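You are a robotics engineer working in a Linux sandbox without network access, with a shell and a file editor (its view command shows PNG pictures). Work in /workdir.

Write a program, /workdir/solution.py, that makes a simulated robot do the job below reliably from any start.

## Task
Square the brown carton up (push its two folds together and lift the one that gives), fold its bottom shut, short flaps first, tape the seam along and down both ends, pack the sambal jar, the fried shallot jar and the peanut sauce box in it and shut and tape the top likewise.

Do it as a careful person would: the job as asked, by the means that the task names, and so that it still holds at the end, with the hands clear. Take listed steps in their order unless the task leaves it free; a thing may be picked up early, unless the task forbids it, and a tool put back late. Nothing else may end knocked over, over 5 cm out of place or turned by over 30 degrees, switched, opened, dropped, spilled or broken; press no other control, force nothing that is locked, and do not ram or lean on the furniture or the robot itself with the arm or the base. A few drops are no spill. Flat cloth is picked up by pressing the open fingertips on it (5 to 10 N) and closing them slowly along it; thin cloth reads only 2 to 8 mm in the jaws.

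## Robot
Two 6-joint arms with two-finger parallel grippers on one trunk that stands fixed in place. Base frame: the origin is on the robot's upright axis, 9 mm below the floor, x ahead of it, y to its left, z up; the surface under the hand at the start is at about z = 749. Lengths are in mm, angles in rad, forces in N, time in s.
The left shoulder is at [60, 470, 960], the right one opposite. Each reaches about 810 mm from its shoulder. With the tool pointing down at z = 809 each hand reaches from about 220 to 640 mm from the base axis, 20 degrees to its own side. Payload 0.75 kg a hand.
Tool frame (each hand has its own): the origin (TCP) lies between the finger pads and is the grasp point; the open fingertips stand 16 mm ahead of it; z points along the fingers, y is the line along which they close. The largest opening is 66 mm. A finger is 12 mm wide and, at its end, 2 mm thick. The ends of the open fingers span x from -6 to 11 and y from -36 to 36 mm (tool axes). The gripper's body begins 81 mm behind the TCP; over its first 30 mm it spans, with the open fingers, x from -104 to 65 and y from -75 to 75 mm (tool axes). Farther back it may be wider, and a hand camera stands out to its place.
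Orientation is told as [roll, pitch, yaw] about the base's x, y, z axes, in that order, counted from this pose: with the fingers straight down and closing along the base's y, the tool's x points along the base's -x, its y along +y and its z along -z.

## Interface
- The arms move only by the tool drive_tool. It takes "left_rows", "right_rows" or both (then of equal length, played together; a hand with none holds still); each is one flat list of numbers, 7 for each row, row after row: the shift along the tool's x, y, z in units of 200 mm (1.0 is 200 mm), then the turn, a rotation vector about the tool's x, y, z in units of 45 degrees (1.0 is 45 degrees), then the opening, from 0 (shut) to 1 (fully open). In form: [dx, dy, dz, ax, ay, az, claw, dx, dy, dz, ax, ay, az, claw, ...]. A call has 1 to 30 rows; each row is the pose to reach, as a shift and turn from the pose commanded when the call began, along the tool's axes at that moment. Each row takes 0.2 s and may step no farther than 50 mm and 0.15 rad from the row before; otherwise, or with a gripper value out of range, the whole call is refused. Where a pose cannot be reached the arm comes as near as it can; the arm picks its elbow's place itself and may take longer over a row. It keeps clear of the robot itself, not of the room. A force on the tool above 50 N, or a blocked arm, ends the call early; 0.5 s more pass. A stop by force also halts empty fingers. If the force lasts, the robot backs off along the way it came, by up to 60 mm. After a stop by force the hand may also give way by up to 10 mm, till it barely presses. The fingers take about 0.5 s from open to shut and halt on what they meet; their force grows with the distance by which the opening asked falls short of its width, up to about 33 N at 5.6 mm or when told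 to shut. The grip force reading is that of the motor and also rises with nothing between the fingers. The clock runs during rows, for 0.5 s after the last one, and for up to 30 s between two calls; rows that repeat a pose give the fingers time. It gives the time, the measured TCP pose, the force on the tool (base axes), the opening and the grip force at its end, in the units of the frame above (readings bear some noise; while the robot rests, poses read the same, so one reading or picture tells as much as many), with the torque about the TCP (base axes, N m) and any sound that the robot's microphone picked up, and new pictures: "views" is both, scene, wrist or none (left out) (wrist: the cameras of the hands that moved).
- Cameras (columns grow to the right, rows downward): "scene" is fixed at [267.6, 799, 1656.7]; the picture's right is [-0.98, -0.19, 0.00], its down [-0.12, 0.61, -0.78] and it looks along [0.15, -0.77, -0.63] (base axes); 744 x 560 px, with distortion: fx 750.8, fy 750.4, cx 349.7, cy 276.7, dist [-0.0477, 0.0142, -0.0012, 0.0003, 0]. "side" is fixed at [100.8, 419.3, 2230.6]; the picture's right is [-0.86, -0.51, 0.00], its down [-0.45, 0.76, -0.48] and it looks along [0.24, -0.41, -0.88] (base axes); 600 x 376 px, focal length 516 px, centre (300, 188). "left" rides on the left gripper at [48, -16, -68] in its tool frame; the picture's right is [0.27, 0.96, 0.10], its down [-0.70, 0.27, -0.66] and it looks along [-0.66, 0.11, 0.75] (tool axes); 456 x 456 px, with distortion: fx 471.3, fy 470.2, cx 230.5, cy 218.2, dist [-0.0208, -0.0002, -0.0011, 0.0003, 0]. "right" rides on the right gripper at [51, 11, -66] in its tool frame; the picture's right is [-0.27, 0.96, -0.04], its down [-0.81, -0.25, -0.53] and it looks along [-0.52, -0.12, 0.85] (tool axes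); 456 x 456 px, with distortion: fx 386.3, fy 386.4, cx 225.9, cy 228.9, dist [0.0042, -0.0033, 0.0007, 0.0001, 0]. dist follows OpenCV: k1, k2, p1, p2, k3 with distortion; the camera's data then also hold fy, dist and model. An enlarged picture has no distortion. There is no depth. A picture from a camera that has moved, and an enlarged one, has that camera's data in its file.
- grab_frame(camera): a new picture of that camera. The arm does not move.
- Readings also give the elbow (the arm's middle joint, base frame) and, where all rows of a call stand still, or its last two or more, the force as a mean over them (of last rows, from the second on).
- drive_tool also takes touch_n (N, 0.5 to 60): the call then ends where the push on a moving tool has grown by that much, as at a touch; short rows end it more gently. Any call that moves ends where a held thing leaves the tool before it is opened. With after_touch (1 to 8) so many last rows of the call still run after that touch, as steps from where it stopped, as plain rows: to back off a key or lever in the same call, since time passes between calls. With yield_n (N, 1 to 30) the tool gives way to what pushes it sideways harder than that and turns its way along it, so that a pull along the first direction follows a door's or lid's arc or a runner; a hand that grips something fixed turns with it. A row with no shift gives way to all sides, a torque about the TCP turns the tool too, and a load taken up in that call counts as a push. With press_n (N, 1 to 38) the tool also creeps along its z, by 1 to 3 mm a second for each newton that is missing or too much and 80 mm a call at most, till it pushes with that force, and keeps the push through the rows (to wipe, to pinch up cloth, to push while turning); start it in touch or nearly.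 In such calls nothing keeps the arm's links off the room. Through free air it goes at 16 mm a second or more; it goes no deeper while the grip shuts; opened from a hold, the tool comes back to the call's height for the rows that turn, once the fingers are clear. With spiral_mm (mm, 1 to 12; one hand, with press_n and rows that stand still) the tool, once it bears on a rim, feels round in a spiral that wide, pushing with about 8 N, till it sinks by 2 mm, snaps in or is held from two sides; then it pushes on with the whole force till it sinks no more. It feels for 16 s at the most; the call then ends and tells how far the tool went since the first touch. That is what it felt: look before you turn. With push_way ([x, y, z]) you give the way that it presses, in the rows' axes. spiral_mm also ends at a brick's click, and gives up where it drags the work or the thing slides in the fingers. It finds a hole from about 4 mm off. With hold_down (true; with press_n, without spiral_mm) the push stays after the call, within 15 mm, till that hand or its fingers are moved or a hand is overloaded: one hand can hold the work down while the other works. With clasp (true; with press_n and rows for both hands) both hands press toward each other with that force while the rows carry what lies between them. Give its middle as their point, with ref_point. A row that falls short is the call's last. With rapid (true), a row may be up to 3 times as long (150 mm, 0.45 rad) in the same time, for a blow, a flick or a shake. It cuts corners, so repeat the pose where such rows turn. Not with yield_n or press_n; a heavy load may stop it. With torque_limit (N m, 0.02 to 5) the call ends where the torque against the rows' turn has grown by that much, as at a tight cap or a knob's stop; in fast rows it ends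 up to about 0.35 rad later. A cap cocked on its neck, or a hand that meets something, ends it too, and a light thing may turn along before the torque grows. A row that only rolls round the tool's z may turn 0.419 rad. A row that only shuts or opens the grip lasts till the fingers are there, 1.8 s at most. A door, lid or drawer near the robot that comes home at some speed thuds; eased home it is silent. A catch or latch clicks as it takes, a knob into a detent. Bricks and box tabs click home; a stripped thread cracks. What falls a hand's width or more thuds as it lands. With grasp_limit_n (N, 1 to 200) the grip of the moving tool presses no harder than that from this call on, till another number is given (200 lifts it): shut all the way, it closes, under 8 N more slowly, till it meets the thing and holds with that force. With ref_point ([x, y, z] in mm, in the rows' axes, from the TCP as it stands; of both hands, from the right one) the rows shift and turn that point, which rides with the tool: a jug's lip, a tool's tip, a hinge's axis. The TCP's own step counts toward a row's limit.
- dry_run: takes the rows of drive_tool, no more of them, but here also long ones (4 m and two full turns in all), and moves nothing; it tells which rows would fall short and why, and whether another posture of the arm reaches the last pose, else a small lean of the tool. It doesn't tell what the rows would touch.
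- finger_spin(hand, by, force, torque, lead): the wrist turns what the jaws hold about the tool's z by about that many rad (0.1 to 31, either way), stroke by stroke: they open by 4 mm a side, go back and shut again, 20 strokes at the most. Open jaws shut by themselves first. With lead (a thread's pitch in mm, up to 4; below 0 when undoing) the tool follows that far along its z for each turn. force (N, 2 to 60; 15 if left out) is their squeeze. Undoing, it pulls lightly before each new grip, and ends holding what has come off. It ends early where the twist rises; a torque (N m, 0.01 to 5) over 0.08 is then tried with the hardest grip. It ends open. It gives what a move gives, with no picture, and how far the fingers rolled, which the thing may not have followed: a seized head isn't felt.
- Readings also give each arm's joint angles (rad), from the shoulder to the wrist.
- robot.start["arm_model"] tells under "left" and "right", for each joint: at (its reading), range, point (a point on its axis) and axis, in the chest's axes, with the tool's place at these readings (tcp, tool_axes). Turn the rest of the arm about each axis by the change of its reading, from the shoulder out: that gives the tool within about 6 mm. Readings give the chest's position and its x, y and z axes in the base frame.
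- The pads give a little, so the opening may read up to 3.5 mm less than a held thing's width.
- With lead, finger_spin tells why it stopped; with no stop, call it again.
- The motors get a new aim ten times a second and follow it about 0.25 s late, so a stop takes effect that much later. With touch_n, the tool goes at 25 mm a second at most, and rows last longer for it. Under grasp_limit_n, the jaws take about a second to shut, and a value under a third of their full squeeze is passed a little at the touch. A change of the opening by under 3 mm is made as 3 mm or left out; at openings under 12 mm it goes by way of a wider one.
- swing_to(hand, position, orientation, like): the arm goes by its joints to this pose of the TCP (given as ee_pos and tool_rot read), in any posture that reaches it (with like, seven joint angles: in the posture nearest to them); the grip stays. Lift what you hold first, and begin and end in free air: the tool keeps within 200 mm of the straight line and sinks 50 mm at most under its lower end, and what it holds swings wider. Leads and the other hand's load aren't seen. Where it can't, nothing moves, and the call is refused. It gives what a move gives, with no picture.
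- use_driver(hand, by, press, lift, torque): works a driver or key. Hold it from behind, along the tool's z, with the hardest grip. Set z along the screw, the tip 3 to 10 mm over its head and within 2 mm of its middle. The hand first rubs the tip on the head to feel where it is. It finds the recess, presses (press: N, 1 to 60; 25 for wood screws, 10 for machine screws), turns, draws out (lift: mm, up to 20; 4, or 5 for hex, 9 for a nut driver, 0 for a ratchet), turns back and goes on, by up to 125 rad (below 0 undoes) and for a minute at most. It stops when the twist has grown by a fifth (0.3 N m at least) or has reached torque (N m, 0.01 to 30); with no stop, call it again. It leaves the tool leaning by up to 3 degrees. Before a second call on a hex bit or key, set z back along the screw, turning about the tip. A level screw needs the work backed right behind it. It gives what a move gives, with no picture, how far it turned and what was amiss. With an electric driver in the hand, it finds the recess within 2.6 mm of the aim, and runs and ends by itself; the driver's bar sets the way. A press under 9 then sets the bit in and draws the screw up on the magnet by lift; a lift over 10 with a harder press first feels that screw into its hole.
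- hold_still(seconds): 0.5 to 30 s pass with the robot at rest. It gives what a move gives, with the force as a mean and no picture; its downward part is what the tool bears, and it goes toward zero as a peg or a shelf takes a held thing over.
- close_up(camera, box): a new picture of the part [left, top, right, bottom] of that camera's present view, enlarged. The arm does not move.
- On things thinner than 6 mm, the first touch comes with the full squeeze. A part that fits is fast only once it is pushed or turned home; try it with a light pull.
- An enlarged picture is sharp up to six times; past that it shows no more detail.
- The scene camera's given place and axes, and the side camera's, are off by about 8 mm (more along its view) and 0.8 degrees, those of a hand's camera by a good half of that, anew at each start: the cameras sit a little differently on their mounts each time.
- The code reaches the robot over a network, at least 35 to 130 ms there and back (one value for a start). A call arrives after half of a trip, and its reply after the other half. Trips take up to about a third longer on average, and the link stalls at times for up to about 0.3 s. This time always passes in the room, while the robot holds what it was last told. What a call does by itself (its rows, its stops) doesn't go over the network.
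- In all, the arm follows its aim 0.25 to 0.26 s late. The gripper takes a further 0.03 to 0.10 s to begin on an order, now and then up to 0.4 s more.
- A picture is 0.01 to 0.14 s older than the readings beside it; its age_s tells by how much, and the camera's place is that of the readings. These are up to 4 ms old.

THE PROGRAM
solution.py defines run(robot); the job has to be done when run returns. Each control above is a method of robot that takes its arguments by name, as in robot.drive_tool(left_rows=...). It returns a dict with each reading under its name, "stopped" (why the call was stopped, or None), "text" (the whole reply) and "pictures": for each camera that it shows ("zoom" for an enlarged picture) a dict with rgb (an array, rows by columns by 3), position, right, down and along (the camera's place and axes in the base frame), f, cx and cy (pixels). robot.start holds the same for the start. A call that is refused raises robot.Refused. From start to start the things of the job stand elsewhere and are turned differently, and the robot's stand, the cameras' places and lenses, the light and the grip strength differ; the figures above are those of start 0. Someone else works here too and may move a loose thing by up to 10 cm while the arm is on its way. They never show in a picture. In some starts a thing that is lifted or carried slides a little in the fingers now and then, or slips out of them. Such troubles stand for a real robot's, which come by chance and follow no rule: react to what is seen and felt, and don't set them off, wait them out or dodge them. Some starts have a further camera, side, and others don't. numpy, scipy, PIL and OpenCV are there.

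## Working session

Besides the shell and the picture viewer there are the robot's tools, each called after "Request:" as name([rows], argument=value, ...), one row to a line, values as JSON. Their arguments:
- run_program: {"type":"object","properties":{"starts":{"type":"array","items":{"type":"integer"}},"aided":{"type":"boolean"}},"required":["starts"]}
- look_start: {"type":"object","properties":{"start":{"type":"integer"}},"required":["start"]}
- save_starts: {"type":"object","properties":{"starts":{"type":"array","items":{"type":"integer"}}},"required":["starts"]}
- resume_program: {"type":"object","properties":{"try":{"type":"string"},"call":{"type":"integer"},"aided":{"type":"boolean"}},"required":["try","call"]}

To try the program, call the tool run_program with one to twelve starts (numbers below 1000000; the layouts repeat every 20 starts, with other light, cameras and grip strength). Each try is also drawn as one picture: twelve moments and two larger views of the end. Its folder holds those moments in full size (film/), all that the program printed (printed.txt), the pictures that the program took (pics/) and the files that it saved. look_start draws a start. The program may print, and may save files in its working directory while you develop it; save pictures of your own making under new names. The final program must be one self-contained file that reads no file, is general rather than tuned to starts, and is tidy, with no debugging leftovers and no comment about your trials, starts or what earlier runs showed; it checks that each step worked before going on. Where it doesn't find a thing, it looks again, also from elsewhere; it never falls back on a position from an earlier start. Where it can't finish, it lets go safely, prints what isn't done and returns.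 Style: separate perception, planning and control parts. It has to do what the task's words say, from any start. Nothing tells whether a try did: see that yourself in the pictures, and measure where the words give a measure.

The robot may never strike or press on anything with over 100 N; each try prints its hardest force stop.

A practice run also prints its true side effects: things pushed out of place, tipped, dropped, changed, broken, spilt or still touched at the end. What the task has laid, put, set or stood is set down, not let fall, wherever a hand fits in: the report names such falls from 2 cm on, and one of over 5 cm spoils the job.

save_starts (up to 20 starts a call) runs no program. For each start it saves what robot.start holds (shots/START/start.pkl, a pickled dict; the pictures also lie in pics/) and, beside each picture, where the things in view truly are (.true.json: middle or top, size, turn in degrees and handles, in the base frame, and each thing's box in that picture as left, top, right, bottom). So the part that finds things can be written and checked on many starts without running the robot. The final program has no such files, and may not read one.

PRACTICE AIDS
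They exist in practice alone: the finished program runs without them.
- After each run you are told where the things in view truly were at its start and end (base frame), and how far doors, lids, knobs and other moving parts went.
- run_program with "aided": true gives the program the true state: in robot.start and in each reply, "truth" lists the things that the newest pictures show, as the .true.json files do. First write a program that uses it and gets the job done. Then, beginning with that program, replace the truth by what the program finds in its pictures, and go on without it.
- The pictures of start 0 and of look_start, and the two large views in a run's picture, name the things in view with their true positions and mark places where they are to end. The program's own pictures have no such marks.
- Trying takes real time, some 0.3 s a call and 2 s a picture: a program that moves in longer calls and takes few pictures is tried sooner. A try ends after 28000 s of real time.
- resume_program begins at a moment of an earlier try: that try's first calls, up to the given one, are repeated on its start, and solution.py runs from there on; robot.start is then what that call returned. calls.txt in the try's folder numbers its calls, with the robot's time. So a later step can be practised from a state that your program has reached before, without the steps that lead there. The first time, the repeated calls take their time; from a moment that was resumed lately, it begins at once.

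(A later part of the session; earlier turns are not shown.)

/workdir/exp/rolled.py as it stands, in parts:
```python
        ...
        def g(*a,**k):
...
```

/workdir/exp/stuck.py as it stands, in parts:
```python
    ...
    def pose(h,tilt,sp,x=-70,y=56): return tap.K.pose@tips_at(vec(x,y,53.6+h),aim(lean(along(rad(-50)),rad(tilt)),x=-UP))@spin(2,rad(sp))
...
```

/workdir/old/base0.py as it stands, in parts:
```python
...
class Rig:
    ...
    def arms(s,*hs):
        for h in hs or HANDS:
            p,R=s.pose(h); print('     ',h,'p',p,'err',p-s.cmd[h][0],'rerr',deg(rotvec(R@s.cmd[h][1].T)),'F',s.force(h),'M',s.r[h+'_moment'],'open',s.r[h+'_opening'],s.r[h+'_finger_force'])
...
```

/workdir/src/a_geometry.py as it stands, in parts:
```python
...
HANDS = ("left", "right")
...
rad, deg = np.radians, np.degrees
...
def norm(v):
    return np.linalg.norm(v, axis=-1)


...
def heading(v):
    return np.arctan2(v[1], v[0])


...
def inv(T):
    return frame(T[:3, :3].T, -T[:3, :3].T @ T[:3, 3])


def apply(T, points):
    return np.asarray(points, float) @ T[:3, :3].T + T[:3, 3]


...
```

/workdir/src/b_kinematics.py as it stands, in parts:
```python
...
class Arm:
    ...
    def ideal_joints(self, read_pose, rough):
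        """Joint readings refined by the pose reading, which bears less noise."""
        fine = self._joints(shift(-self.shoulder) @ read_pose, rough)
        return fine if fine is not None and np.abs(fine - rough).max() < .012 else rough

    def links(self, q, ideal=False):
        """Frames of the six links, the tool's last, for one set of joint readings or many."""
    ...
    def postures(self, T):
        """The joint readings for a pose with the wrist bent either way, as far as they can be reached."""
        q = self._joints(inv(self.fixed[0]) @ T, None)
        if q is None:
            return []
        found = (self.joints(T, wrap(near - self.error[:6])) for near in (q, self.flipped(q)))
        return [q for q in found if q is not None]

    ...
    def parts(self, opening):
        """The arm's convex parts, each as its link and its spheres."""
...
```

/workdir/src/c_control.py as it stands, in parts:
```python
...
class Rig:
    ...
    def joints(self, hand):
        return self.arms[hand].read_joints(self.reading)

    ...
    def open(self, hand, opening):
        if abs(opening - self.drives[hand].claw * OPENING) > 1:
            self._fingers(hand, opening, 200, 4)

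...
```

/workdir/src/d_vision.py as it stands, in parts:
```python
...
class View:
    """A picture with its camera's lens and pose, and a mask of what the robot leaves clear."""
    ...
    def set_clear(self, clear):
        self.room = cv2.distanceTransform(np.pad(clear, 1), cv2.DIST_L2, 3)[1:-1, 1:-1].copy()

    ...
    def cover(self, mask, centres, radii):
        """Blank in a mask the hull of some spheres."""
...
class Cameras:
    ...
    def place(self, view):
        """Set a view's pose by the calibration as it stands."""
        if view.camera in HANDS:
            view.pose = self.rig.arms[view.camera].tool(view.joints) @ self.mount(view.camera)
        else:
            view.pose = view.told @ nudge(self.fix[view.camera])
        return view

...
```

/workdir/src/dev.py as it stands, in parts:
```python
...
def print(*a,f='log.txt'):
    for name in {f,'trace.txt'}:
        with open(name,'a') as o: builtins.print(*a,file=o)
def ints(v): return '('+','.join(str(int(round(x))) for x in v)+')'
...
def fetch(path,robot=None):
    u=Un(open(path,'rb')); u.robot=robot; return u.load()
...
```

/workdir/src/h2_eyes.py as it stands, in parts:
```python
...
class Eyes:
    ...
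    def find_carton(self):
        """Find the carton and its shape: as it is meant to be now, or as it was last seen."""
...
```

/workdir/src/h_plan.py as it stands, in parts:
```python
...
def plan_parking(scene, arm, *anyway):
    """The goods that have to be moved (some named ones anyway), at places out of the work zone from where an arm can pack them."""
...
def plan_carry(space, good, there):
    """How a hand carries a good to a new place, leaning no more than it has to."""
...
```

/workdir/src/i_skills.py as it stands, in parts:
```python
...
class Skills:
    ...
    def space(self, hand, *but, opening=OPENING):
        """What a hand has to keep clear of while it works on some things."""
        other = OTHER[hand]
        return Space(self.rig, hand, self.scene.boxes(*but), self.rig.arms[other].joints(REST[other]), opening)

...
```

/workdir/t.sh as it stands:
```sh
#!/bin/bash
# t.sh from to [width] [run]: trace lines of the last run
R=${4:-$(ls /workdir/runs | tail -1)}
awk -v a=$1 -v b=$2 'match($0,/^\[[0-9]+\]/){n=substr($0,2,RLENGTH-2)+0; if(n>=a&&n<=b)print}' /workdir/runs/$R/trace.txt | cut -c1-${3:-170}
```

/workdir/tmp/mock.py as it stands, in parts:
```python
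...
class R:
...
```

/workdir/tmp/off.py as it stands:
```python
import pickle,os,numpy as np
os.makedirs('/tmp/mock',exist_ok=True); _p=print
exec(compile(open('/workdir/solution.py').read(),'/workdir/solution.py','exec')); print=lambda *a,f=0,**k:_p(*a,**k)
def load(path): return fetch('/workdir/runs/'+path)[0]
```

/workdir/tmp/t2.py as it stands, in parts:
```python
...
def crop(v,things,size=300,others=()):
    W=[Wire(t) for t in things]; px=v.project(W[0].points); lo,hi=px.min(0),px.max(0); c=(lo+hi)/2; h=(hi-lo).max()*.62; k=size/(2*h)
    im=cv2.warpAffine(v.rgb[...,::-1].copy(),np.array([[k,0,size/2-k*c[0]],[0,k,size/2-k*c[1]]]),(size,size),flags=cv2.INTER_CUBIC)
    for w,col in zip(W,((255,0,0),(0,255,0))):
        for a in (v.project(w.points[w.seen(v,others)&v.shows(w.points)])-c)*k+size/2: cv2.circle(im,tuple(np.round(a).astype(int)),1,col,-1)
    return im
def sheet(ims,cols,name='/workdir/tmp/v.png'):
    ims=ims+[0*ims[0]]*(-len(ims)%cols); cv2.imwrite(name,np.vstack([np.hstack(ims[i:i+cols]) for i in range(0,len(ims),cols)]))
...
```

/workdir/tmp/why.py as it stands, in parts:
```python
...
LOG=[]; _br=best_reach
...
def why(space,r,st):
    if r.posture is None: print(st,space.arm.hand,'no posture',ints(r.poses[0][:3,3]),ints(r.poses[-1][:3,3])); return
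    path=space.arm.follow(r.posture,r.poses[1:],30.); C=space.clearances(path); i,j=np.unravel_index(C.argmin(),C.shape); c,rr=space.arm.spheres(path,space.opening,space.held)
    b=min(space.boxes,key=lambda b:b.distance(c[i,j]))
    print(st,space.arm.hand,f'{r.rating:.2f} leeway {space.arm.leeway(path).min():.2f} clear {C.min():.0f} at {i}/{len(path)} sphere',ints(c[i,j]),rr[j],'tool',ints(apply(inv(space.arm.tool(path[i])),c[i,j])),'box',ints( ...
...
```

View /workdir/tmp/v.png

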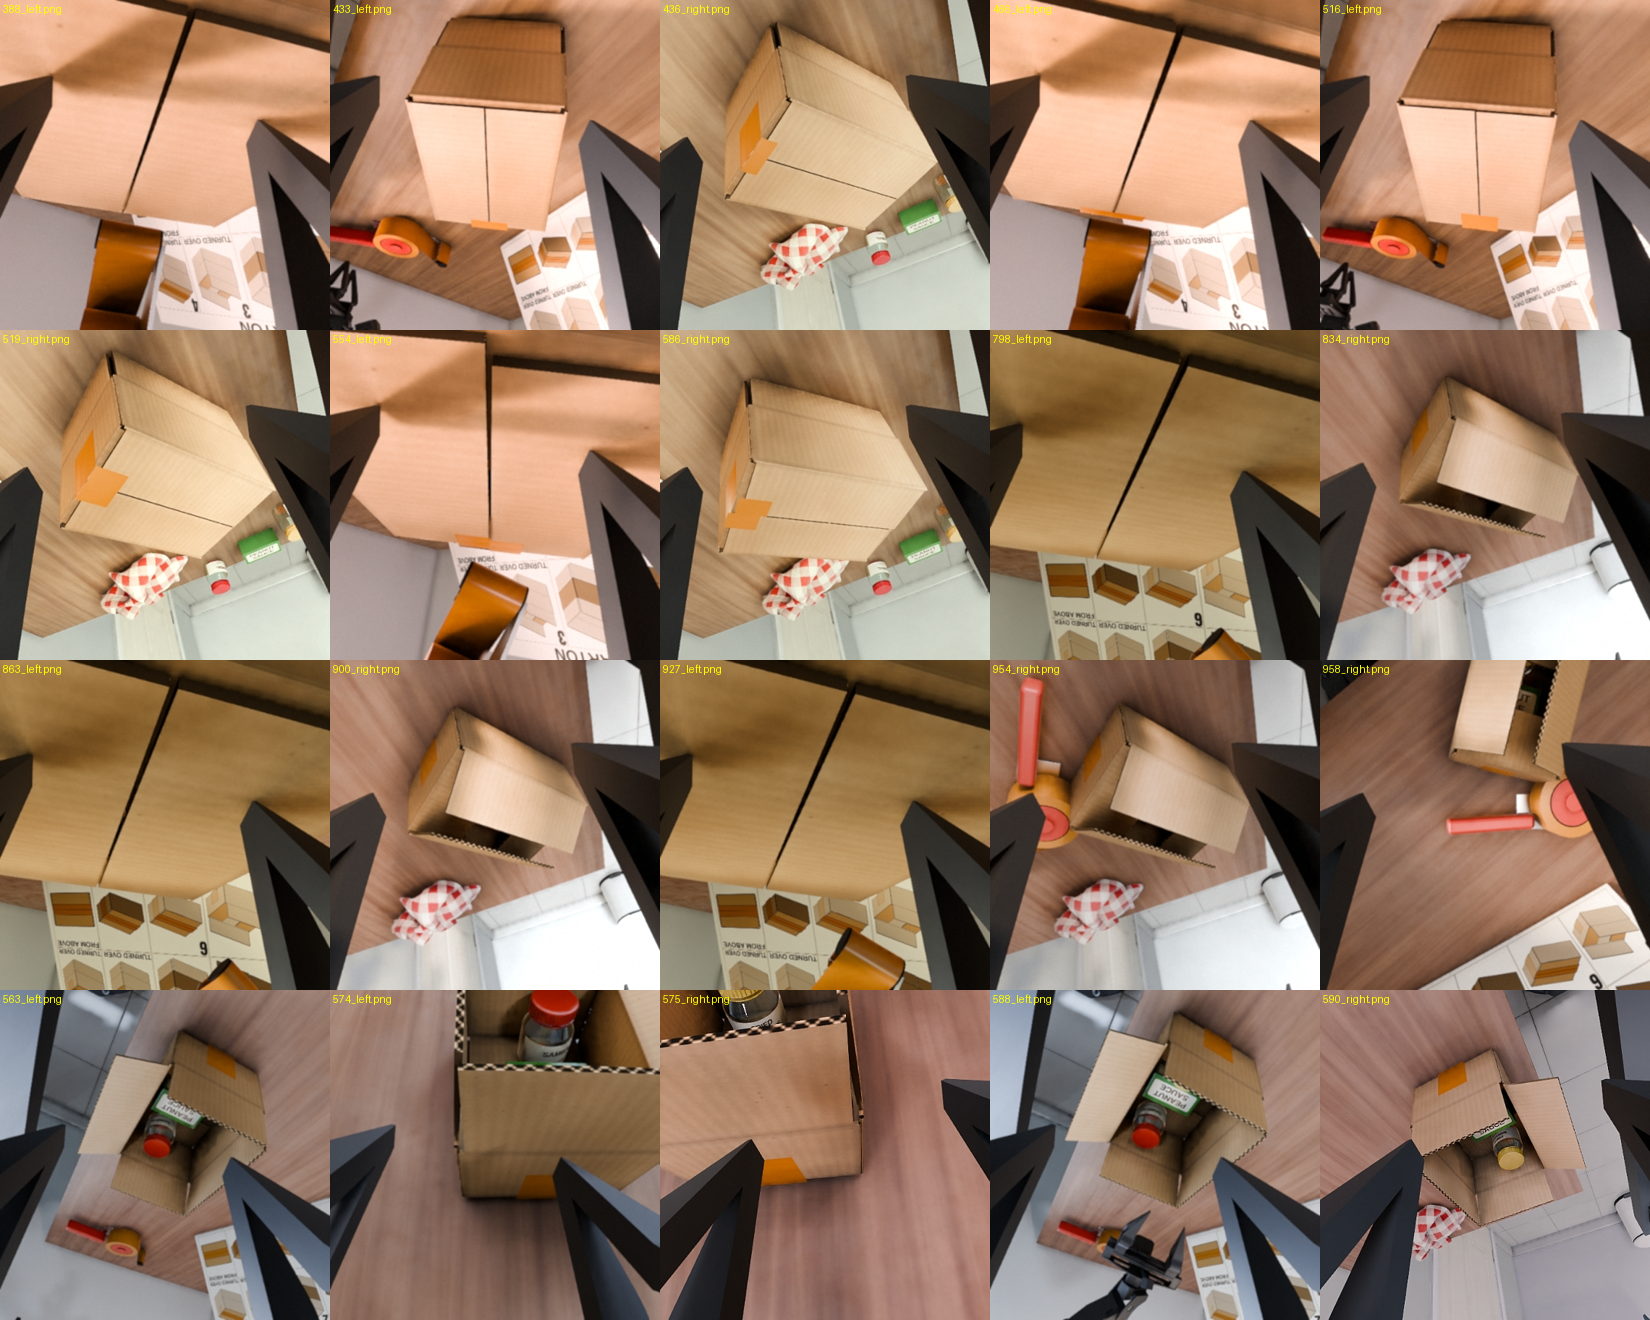

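```bash
cd /workdir && sed -n '/^class Carton/,/^class Gun/p' src/f_model.py; cat > tmp/u.py <<'EOF'
exec(open('/workdir/tmp/t2.py').read()); import json
def uview(job,run,name):
    p=f'/workdir/runs/{run}/pics/{name}'; d=json.load(open(p+'.json')); d['rgb']=cv2.imread(p+'.png')[...,::-1]; cam=name.split('_')[1]; C=job.eyes.cameras
    if cam=='zoom': cam=min(C.wide,key=lambda n:norm(C.wide[n].told[:3,3]-d['position']))
    v=View(d,cam)
    if cam in HANDS:
        arm=job.rig.arms[cam]; P=v.told@inv(C.on_tool[cam]); q=arm.joints(P); q=arm.postures(P)[0] if q is None else q
        v.joints=arm.ideal_joints(P,q); C.place(v); clear=np.ones(v.rgb.shape[:2],np.uint8); F=arm.links(v.joints)
        for link,sp in arm.parts(66)[-2:]: v.cover(clear,apply(F[link],sp[:,:3]),sp[:,3]+3)
        v.set_clear(clear)
    return C.place(v)
EOF
ls runs/075_start110 | grep state | tr '\n' ' '; cat runs/075_start110/log.txt | cut -c1-120;  ls runs/074_start110/pics | grep png | sed -n '/^[45]/p' | sed 's/.png//;s/_left/l/;s/_right/r/;s/_zoom/z/' | tr '\n' ' '
```

```text
class Carton:
    """The carton as a tube. Its frame lies in its middle, with x along its length and z along the tube.

    flaps holds how far each flap is folded in, at the +z end and at the -z end; skew is how
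    far the short walls lean toward +x from the wall at -y.
    """
    pose: np.ndarray
    flaps: np.ndarray = field(default_factory=lambda: np.zeros((2, 4)))
    skew: float = 0.

    BOARD, FLAP = 3.6, 71.2
    HALF = vec(101.8, 71.8, 0)               # to the middle of the board
    HINGE = (44.2, 48.)                      # along z, for short and long flaps
    SPAN = (67.2, 97.3)                      # half of their widths
    OUTER = vec(103.6, 73.6, 50.)            # half of its size when shut
    RIM = HINGE[1] + FLAP

    @classmethod
    def lying(cls, base, skew):
        """The tube on a long wall, given a level frame on the table under that wall's middle."""
        return cls(base @ shift(cls.OUTER[1] * UP) @ spin(0, np.pi / 2), skew=skew)

    def base(self, table):
        return planar(*self.pose[:2, 3], table, heading(self.pose[:, 0]))

    def standing(self):
        return self.pose[2, 2] > .7

    def folded(self):
        """Whether the upper short flaps lie under the long ones, which spring half open till they are taped."""
        return (self.flaps[UPPER] > rad([65, 30, 65, 30])).all()

    def shut(self, end):
        return self.flaps[end].min() > rad(80)

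    def askew(self):
        """Whether it stands open at both ends and so far out of square that a push on its short flaps would flatten it."""
        return self.standing() and not self.folded() and not self.shut(LOWER) and self.skew > rad(1.5)

    def contains(self, good):
        return self.standing() and Box(self.pose, self.OUTER).distance(good.box().pose[:3, 3]) <= 0

    def turned_over(self):
        """The same carton with its frame's z toward its other end."""
        return Carton(self.pose @ spin(0, np.pi), self.flaps[::-1, [0, 3, 2, 1]])

    def wall(self, side):
        """Frame in the middle of a wall, with x outward and z along the tube."""
        shear = np.array([[1, np.sin(self.skew), 0], [0, np.cos(self.skew), 0], [0, 0, 1]])
        foot = -self.HALF * Y
        middle = foot + shear @ (SIDES[side] * self.HALF - foot)
        return self.pose @ planar(*middle, heading(SIDES[side]) - (0 if side % 2 else self.skew))

    def flap(self, side, angle=None, end=UPPER):
        """Frame in the middle of a flap's hinge, with x out of its outer face and z along the flap."""
        angle = self.flaps[end, side] if angle is None else angle
        return self.wall(side) @ spin(0, end * np.pi) @ shift(0, 0, self.HINGE[side % 2]) @ spin(1, -angle)

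    def panels(self):
        """Its four walls and eight flaps."""
        half = self.BOARD / 2
        walls = [Box(self.wall(s), vec(half, self.HALF[1 - s % 2], self.HINGE[s % 2])) for s in range(4)]
        return walls + [Box.spanning((-half, -self.SPAN[s % 2], 0), (half, self.SPAN[s % 2], self.FLAP), self.flap(s, end=e))
                        for e in (UPPER, LOWER) for s in range(4)]

    def bounds(self):
        corners = apply(inv(self.pose), np.concatenate([panel.corners() for panel in self.panels()]))
        return Box.spanning(corners.min(0), corners.max(0), self.pose)


@dataclass
class Good:
    """A jar or box to be packed. Its frame lies under its middle, with x along a box's long side."""
    name: str
    pose: np.ndarray
    size: np.ndarray
    round: bool

    LID = .85                        # of a jar's width

    def fallen(self):
        return self.pose[2, 2] < .7

    def toppled(self):
        """The jar on its side, with its middle over the same spot and its lid toward its frame's x."""
        return replace(self, pose=self.pose @ shift(-self.size[2] / 2, 0, self.size[0] / 2) @ spin(1, np.pi / 2))

    def box(self):
        return (Drum if self.round else Box)(self.pose @ shift(self.size[2] / 2 * UP), self.size / 2)

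    def spheres(self):
        radius = self.size[1] / 2 + 5
        ends = vec(0, 0, self.size[2] / 2 - 20) if self.round else vec(self.size[0] / 2 - 20, 0, 0)
        return np.c_[apply(self.box().pose, [-ends, ends]), [radius, radius]]


@dataclass
class Gun:
state0.pkl state117.pkl state169.pkl state194.pkl state244.pkl state357.pkl state382.pkl state411.pkl state505.pkl state560.pkl state60.pkl state671.pkl calibrated 18 18 (0,1,0)
0-60 survey 174s   
60-117 set_goods_aside 137s   
117-169 square_up 148s C(425,-43,812) y-85 t90 s-2 f(0,0,0,0)  
169-194 turn_bottom_up 81s C(423,14,857) y-88 t0 s1 f(0,0,0,0)  
194-244 fold 149s C(420,14,857) y-91 t0 s3 f(89,53,89,53)  
244-357 tape 292s C(413,-64,857) y-63 t0 s0 f(90,90,90,90)  rips 16 snaps 1
357-382 turn_upright 76s C(422,14,788) y-88 t0 s0 f(0,1,0,0)  
382-411 open_up 84s C(419,12,788) y-89 t0 s0 f(0,1,0,-61)  
411-505 pack 252s C(420,9,788) y-89 t0 s0 f(0,1,1,-61) samb(404,-64,783)t0 shal(403,73,783)t0 sauc(409,6,760)t0 tape(470
505-560 fold 164s C(417,2,788) y-88 t0 s0 f(87,50,87,48)  
560-671 tape 265s C(413,-60,788) y-64 t0 s0 f(90,90,90,90)  rips 16 snaps 1
671-671 put_gun_back 0s   
671-673 stand_clear 7s   
410r 411z 412z 416l 418r 419z 420z 427l 428r 429z 430z 442l 445r 446z 447z 452l 453r 454z 455z 473l 475r 476z 477z 482l 502l 503z 504z 507l 509r 510z 511z 515l 530l 531z 532z 534l 536r 537z 538z 543l 559l 560z 561z 563l 565r 566z 567z 574l 575r 576z 588l 590r 591z 592z 594r 595z 596z 
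```

```bash
cd /workdir && cat > tmp/u1.py <<'EOF'
exec(open('/workdir/tmp/u.py').read())
job=load('075_start110/state505.pkl'); ims=[]
for names in (['442_left','445_right'],['473_left','475_right'],['507_left','509_right'],['534_left','536_right'],['563_left','565_right'],['588_left','590_right'],['616_left','620_right']):
    V=[uview(job,'074_start110',n) for n in names]; c=find_carton(V,[job.scene.carton],[]); print(names,ints(c.pose[:3,3]),deg(heading(c.pose[:,0])).round(1),deg(c.flaps[0]))
    if names[0][:3] in('442','473','563','588'): ims+=[crop(v,[c],420) for v in V]
sheet(ims,4)
EOF
python3 tmp/u1.py; ./t.sh 389 404 170 075_start110;  ./t.sh 509 520 170 075_start110
```

```text
['442_left', '445_right'] (422,17,788) -86.7 [ 0.4  4.7  0.5 -0.3]
['473_left', '475_right'] (413,8,788) -88.4 [  0.2   3.7  -1.3 -62.5]
['507_left', '509_right'] (413,7,788) -88.3 [  0.5   1.5  -2.2 -60.7]
['534_left', '536_right'] (413,7,788) -88.4 [  0.6   4.   -2.1 -61.4]
['563_left', '565_right'] (413,7,788) -88.4 [  0.2   1.4  -1.6 -61.1]
['588_left', '590_right'] (402,32,788) -90.2 [  1.8   2.3  -0.4 -60.6]
['616_left', '620_right'] (424,12,788) -87.1 [  1.    1.7  -0.6 -60.6]
[391] open_n:2580 C(422,14,788) y-88 t0 s0 f(0,1,0,0) |l e(-2,3,0) p(0,0,0) o50 |r e(0,0,0) p(0,0,0) o66 
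[392] open_n:2581 C(420,14,788) y-88 t0 s0 f(0,0,0,0) |l e(-2,3,0) p(0,0,0) o2 
[393] open_n:2582 C(420,15,788) y-89 t0 s0 f(0,0,0,0) |l e(-1,3,0) p(0,0,-6) o2 |r e(1,1,0) p(0,0,0) o66 
[394] open_n:2585 C(420,14,788) y-89 t0 s0 f(0,-1,0,-12) |l e(-1,2,0) p(3,0,-6) o2 |r e(2,1,-1) p(-3,0,-1) o66 
[395] open_n:2585 C(418,12,788) y-89 t0 s0 f(0,-1,0,-19) |l e(-3,0,0) p(3,0,-6) o2 |r e(9,-1,4) p(-3,0,-2) o66 
[396] open_n:2585 C(418,12,788) y-89 t0 s0 f(0,-1,0,-33) |l e(-3,0,0) p(2,0,-6) o2 |r e(11,-1,9) p(-2,0,-3) o66 
[397] open_n:2585 C(418,12,788) y-89 t0 s0 f(0,-1,0,-65) |l e(-3,0,0) p(1,0,-6) o2 |r e(3,0,2) p(-1,0,-3) o66 
[398] open_n:2585 C(418,12,788) y-89 t0 s0 f(0,-1,0,-84) |l e(-3,0,0) p(0,0,-6) o2 |r e(3,1,2) p(0,0,-3) o66 
[399] open_n:2585 C(418,12,788) y-89 t0 s0 f(0,-1,0,-103) |l e(-3,0,0) p(-1,0,-6) o2 |r e(4,1,3) p(1,0,-3) o66 
[400] open_n:2586 C(418,12,788) y-89 t0 s0 f(0,-1,0,-104) 
[401] open_n:2587 C(418,12,788) y-89 t0 s0 f(0,0,0,-62) |l e(-3,0,0) p(0,0,-3) o2 |r e(-1,-1,-2) p(0,0,0) o66 
[402] open_n:2588 C(419,13,789) y-89 t1 s0 f(0,1,0,-62) |l e(-1,0,0) p(0,0,0) o2 
[403] open_n:2588 C(419,12,788) y-89 t0 s0 f(0,1,0,-61) |l e(-1,-1,0) p(0,0,0) o50 
[404] open_n:2589 C(419,12,788) y-89 t0 s0 f(0,1,0,-61) |l e(0,1,0) p(0,0,0) o50 |r e(0,0,-1) p(0,0,0) o66 
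[512] fold_f:2547 C(420,9,788) y-89 t0 s0 f(2,1,2,-61) |l e(1,3,0) p(0,0,0) o66 |r e(2,-3,0) p(0,0,0) o66 
[513] fold_f:2548 C(420,9,788) y-89 t0 s0 f(22,1,22,-61) |l e(-3,0,0) p(0,-3,-1) o66 |r e(-2,2,1) p(0,3,-1) o66 
[514] fold_f:2549 C(420,9,788) y-89 t0 s0 f(48,1,53,-61) |l e(-3,-3,0) p(0,-3,-4) o66 |r e(-1,3,3) p(0,3,-4) o65 
[515] fold_f:2550 C(420,7,788) y-90 t0 s0 f(99,1,98,-61) |l e(1,-2,1) p(0,1,-9) o66 |r e(0,1,-2) p(0,-1,-9) o65 
[516] fold_f:2552 C(420,8,788) y-90 t0 s0 f(94,6,94,-61) |l e(-2,-1,3) p(0,0,-10) o65 |r e(-2,1,1) p(0,0,-10) o65 
[517] fold_f:2553 C(420,8,788) y-90 t0 s0 f(94,34,94,-61) |l e(1,-1,2) p(0,0,-11) o55 |r e(0,2,1) p(0,0,-11) o54 
[518] fold_f:2554 C(418,7,788) y-90 t0 s0 f(96,53,97,-61) |l e(0,-2,1) p(0,0,-11) o42 |r e(0,3,0) p(0,0,-11) o42 
[519] fold_f:2556 C(417,7,788) y-90 t0 s0 f(96,53,97,-61) |r e(-1,3,0) p(0,0,-15) o42 
[520] fold_f:2557 C(417,8,788) y-90 t0 s0 f(96,53,94,-61) |l e(-2,-1,2) p(0,0,-5) o59 
```

View /workdir/tmp/v.png

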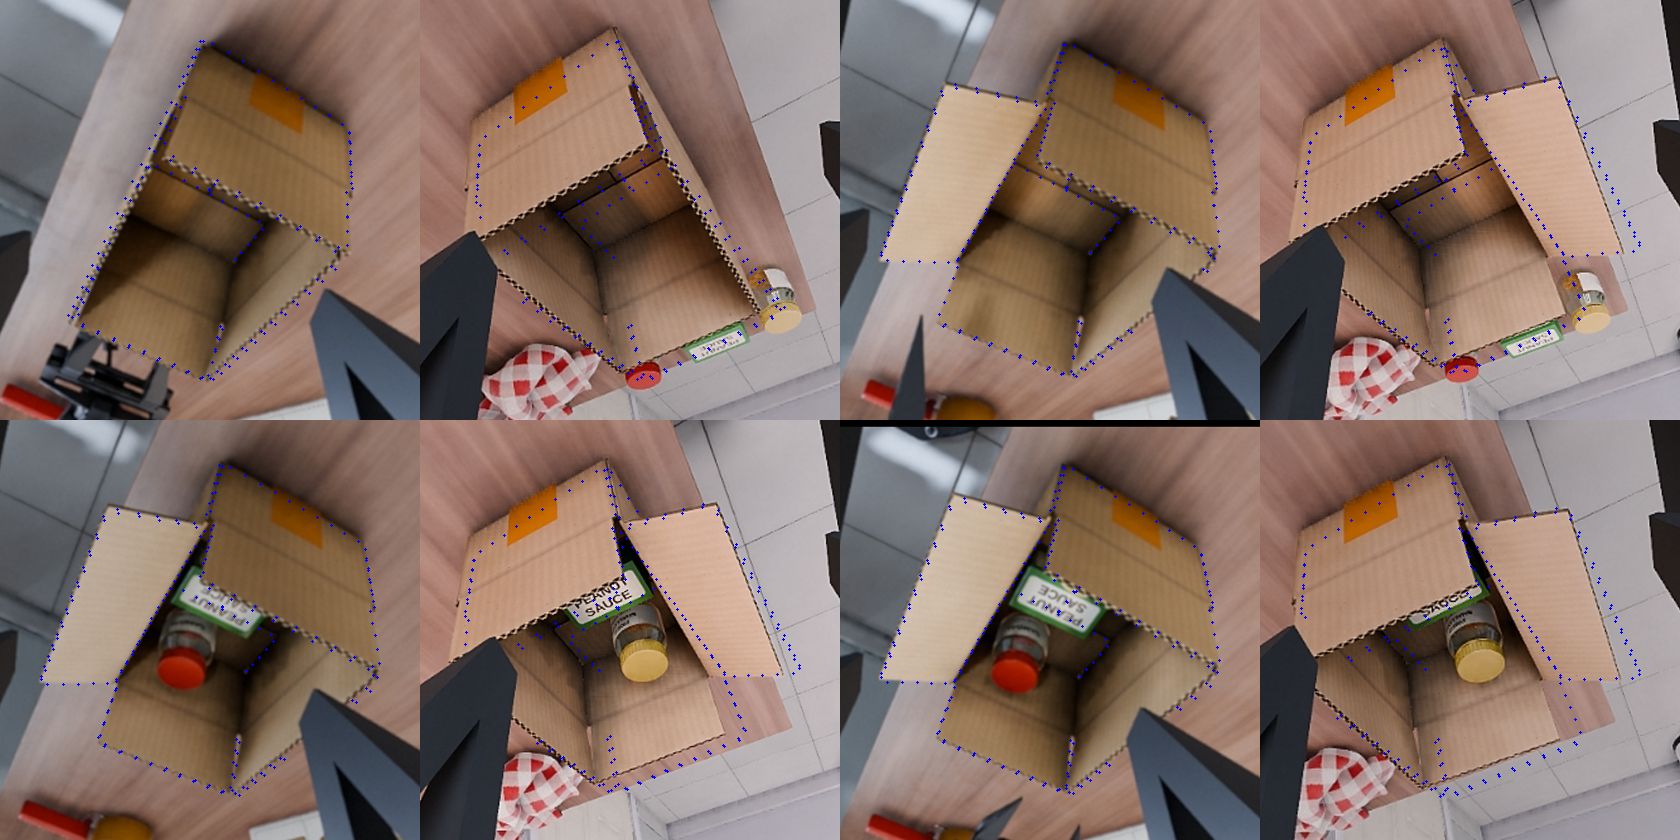

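```bash
cd /workdir
./t.sh 405 418 170 075_start113; ls runs/075_start103 runs/075_start112 runs/075_start108 | grep state | tr '\n' ' '; cat > tmp/p1.py <<'EOF'
import sys; sys.argv=sys.argv[:1]; exec(open('/workdir/tmp/why.py').read())
job,i,n,T=fetch('/workdir/runs/075_start103/state60.pkl',R()); s=job.scene
print([(g.name[:4],ints(g.pose[:2,3]),round(deg(heading(g.pose[:,0]))),ints(g.size)) for g in s.goods.values()], ints(s.corner[:3,3]))
for b in s.fixtures: print(ints(b.pose[:3,3]),ints(b.half))
for there in plan_parking(s,job.rig.arms['left']):
    LOG.clear(); p=plan_carry(job.skills.space('left',there.name),s.goods[there.name],there); print(there.name,ints(there.pose[:2,3]),round(deg(heading(there.pose[:,0]))),p.pick.rating,p.put.rating)
    if p.rating<.12:
        for x in LOG[:8]: why(*x)
    s.goods[there.name]=there
EOF
python3 tmp/p1.py
```

```text
[407] clasp_:2485 C(419,-64,865) y-64 t0 s0 f(90,90,90,90) |l e(1,1,2) p(0,0,0) o60 |r e(3,-3,1) p(0,0,0) o60 
[408] clasp_:2486 C(419,-65,865) y-64 t0 s0 f(90,90,90,90) |l e(1,1,2) p(4,-7,0) o60 |r e(3,-3,1) p(-4,7,0) o60 
[409] clasp_:2487 C(418,-63,901) y-63 t2 s0 f(90,90,90,90) |l e(0,2,-5) p(4,-7,0) o60 |r e(2,-1,0) p(-4,7,0) o60 
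[410] clasp_:2488 C(422,-25,904) y-75 t92 s0 f(90,90,90,90) |l e(-10,-38,-16) p(0,-8,0) o60 |r e(35,-34,-15) p(0,8,0) o60 
[411] clasp_:2488 C(424,14,903) y-88 t1 s0 f(0,0,0,0) |l e(1,1,-1) p(0,-8,0) o60 |r e(1,-1,-1) p(0,8,0) o60 
[412] clasp_:2489 C(424,14,796) y-89 t0 s0 f(0,0,0,0) |l e(1,2,2) p(0,-8,0) o60 |r e(0,-2,-1) p(0,8,0) o60 
[413] clasp_:2491 C(426,13,796) y-89 t0 s0 f(0,0,0,0) |l e(2,2,1) p(0,0,0) o60 |r e(2,-2,-2) p(0,0,0) o60 
[414] clasp_:2492 C(425,13,796) y-89 t0 s0 f(0,0,0,0) |l e(-1,-1,0) p(0,0,0) o60 |r e(0,1,0) p(0,0,0) o60 
[415] C(425,13,796) y-89 t0 s0 f(0,0,0,0) |l e(0,1,-1) p(0,0,0) o60 
[416] C(425,13,796) y-89 t0 s0 f(0,0,0,0) |l e(0,1,1) p(0,0,0) o66 
[418] C(425,13,796) y-89 t0 s0 f(0,0,0,0) |r e(0,0,-1) p(0,0,0) o60 
state0.pkl state118.pkl state140.pkl state60.pkl state96.pkl state0.pkl state149.pkl state179.pkl state235.pkl state262.pkl state313.pkl state422.pkl state449.pkl state492.pkl state583.pkl state61.pkl state643.pkl state740.pkl state802.pkl state867.pkl state0.pkl state111.pkl state163.pkl state188.pkl state239.pkl state345.pkl state373.pkl state405.pkl state451.pkl state492.pkl state544.pkl state59.pkl state601.pkl state684.pkl state775.pkl state818.pkl [('pean', '(469,248)', 111, '(78,46,39)'), ('samb', '(326,206)', 0, '(54,54,71)'), ('frie', '(274,253)', 0, '(53,53,78)')] (104,566,747)
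(790,3,880) (100,227,165)
(250,322,852) (33,26,105)
(280,322,922) (33,26,176)
(245,360,755) (28,13,8)
(275,360,760) (28,13,14)
(520,438,761) (58,10,14)
(550,438,770) (58,10,23)
(538,472,762) (120,26,15)
(568,472,772) (120,26,26)
(538,522,766) (120,26,19)
(568,522,778) (120,26,32)
(525,572,762) (88,26,15)
(555,572,772) (88,26,26)
(522,610,758) (60,13,12)
(552,610,766) (60,13,20)
sambal jar (328,432) 10 1 1
peanut sauce box (508,276) 10 -0.14622127185544423 -0.3298438344856796
['<module>', 'plan_carry', 'plan_grasp'] left -0.66 leeway 0.06 clear -14 at 6/7 sphere (294,338,1136) 52.0 tool (148,-131,-353) box (280,322,922) (33,26,176) -14
['<module>', 'plan_carry', 'plan_grasp'] left -1.17 leeway 0.06 clear -25 at 5/6 sphere (317,354,1124) 52.0 tool (176,109,-341) box (280,322,922) (33,26,176) -25
['<module>', 'plan_carry', 'plan_grasp'] left -1.07 leeway 0.09 clear -23 at 5/6 sphere (286,295,1106) 31.75 tool (111,-15,-357) box (280,322,922) (33,26,176) -23
['<module>', 'plan_carry', 'plan_grasp'] left 0.32 leeway 0.48 clear 7 at 4/5 sphere (507,309,756) 2.0 tool (4,-35,14) box (825,-150,373) (675,1050,373) 7
['<module>', 'plan_carry', 'plan_grasp'] left -1.07 leeway 0.15 clear -23 at 5/6 sphere (286,295,1106) 31.75 tool (-111,15,-357) box (280,322,922) (33,26,176) -23
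['<module>', 'plan_carry', 'plan_grasp'] left 0.46 leeway 0.57 clear 7 at 4/5 sphere (499,308,756) 2.0 tool (4,34,14) box (825,-150,373) (675,1050,373) 7
['<module>', 'plan_carry', 'plan_grasp'] left -0.59 leeway 0.40 clear -13 at 6/7 sphere (319,361,1110) 31.75 tool (35,-99,-361) box (280,322,922) (33,26,176) -13
['<module>', 'plan_carry', 'plan_grasp'] left -1.13 leeway 0.01 clear -24 at 5/6 sphere (314,327,1105) 31.75 tool (58,82,-364) box (280,322,922) (33,26,176) -24
```

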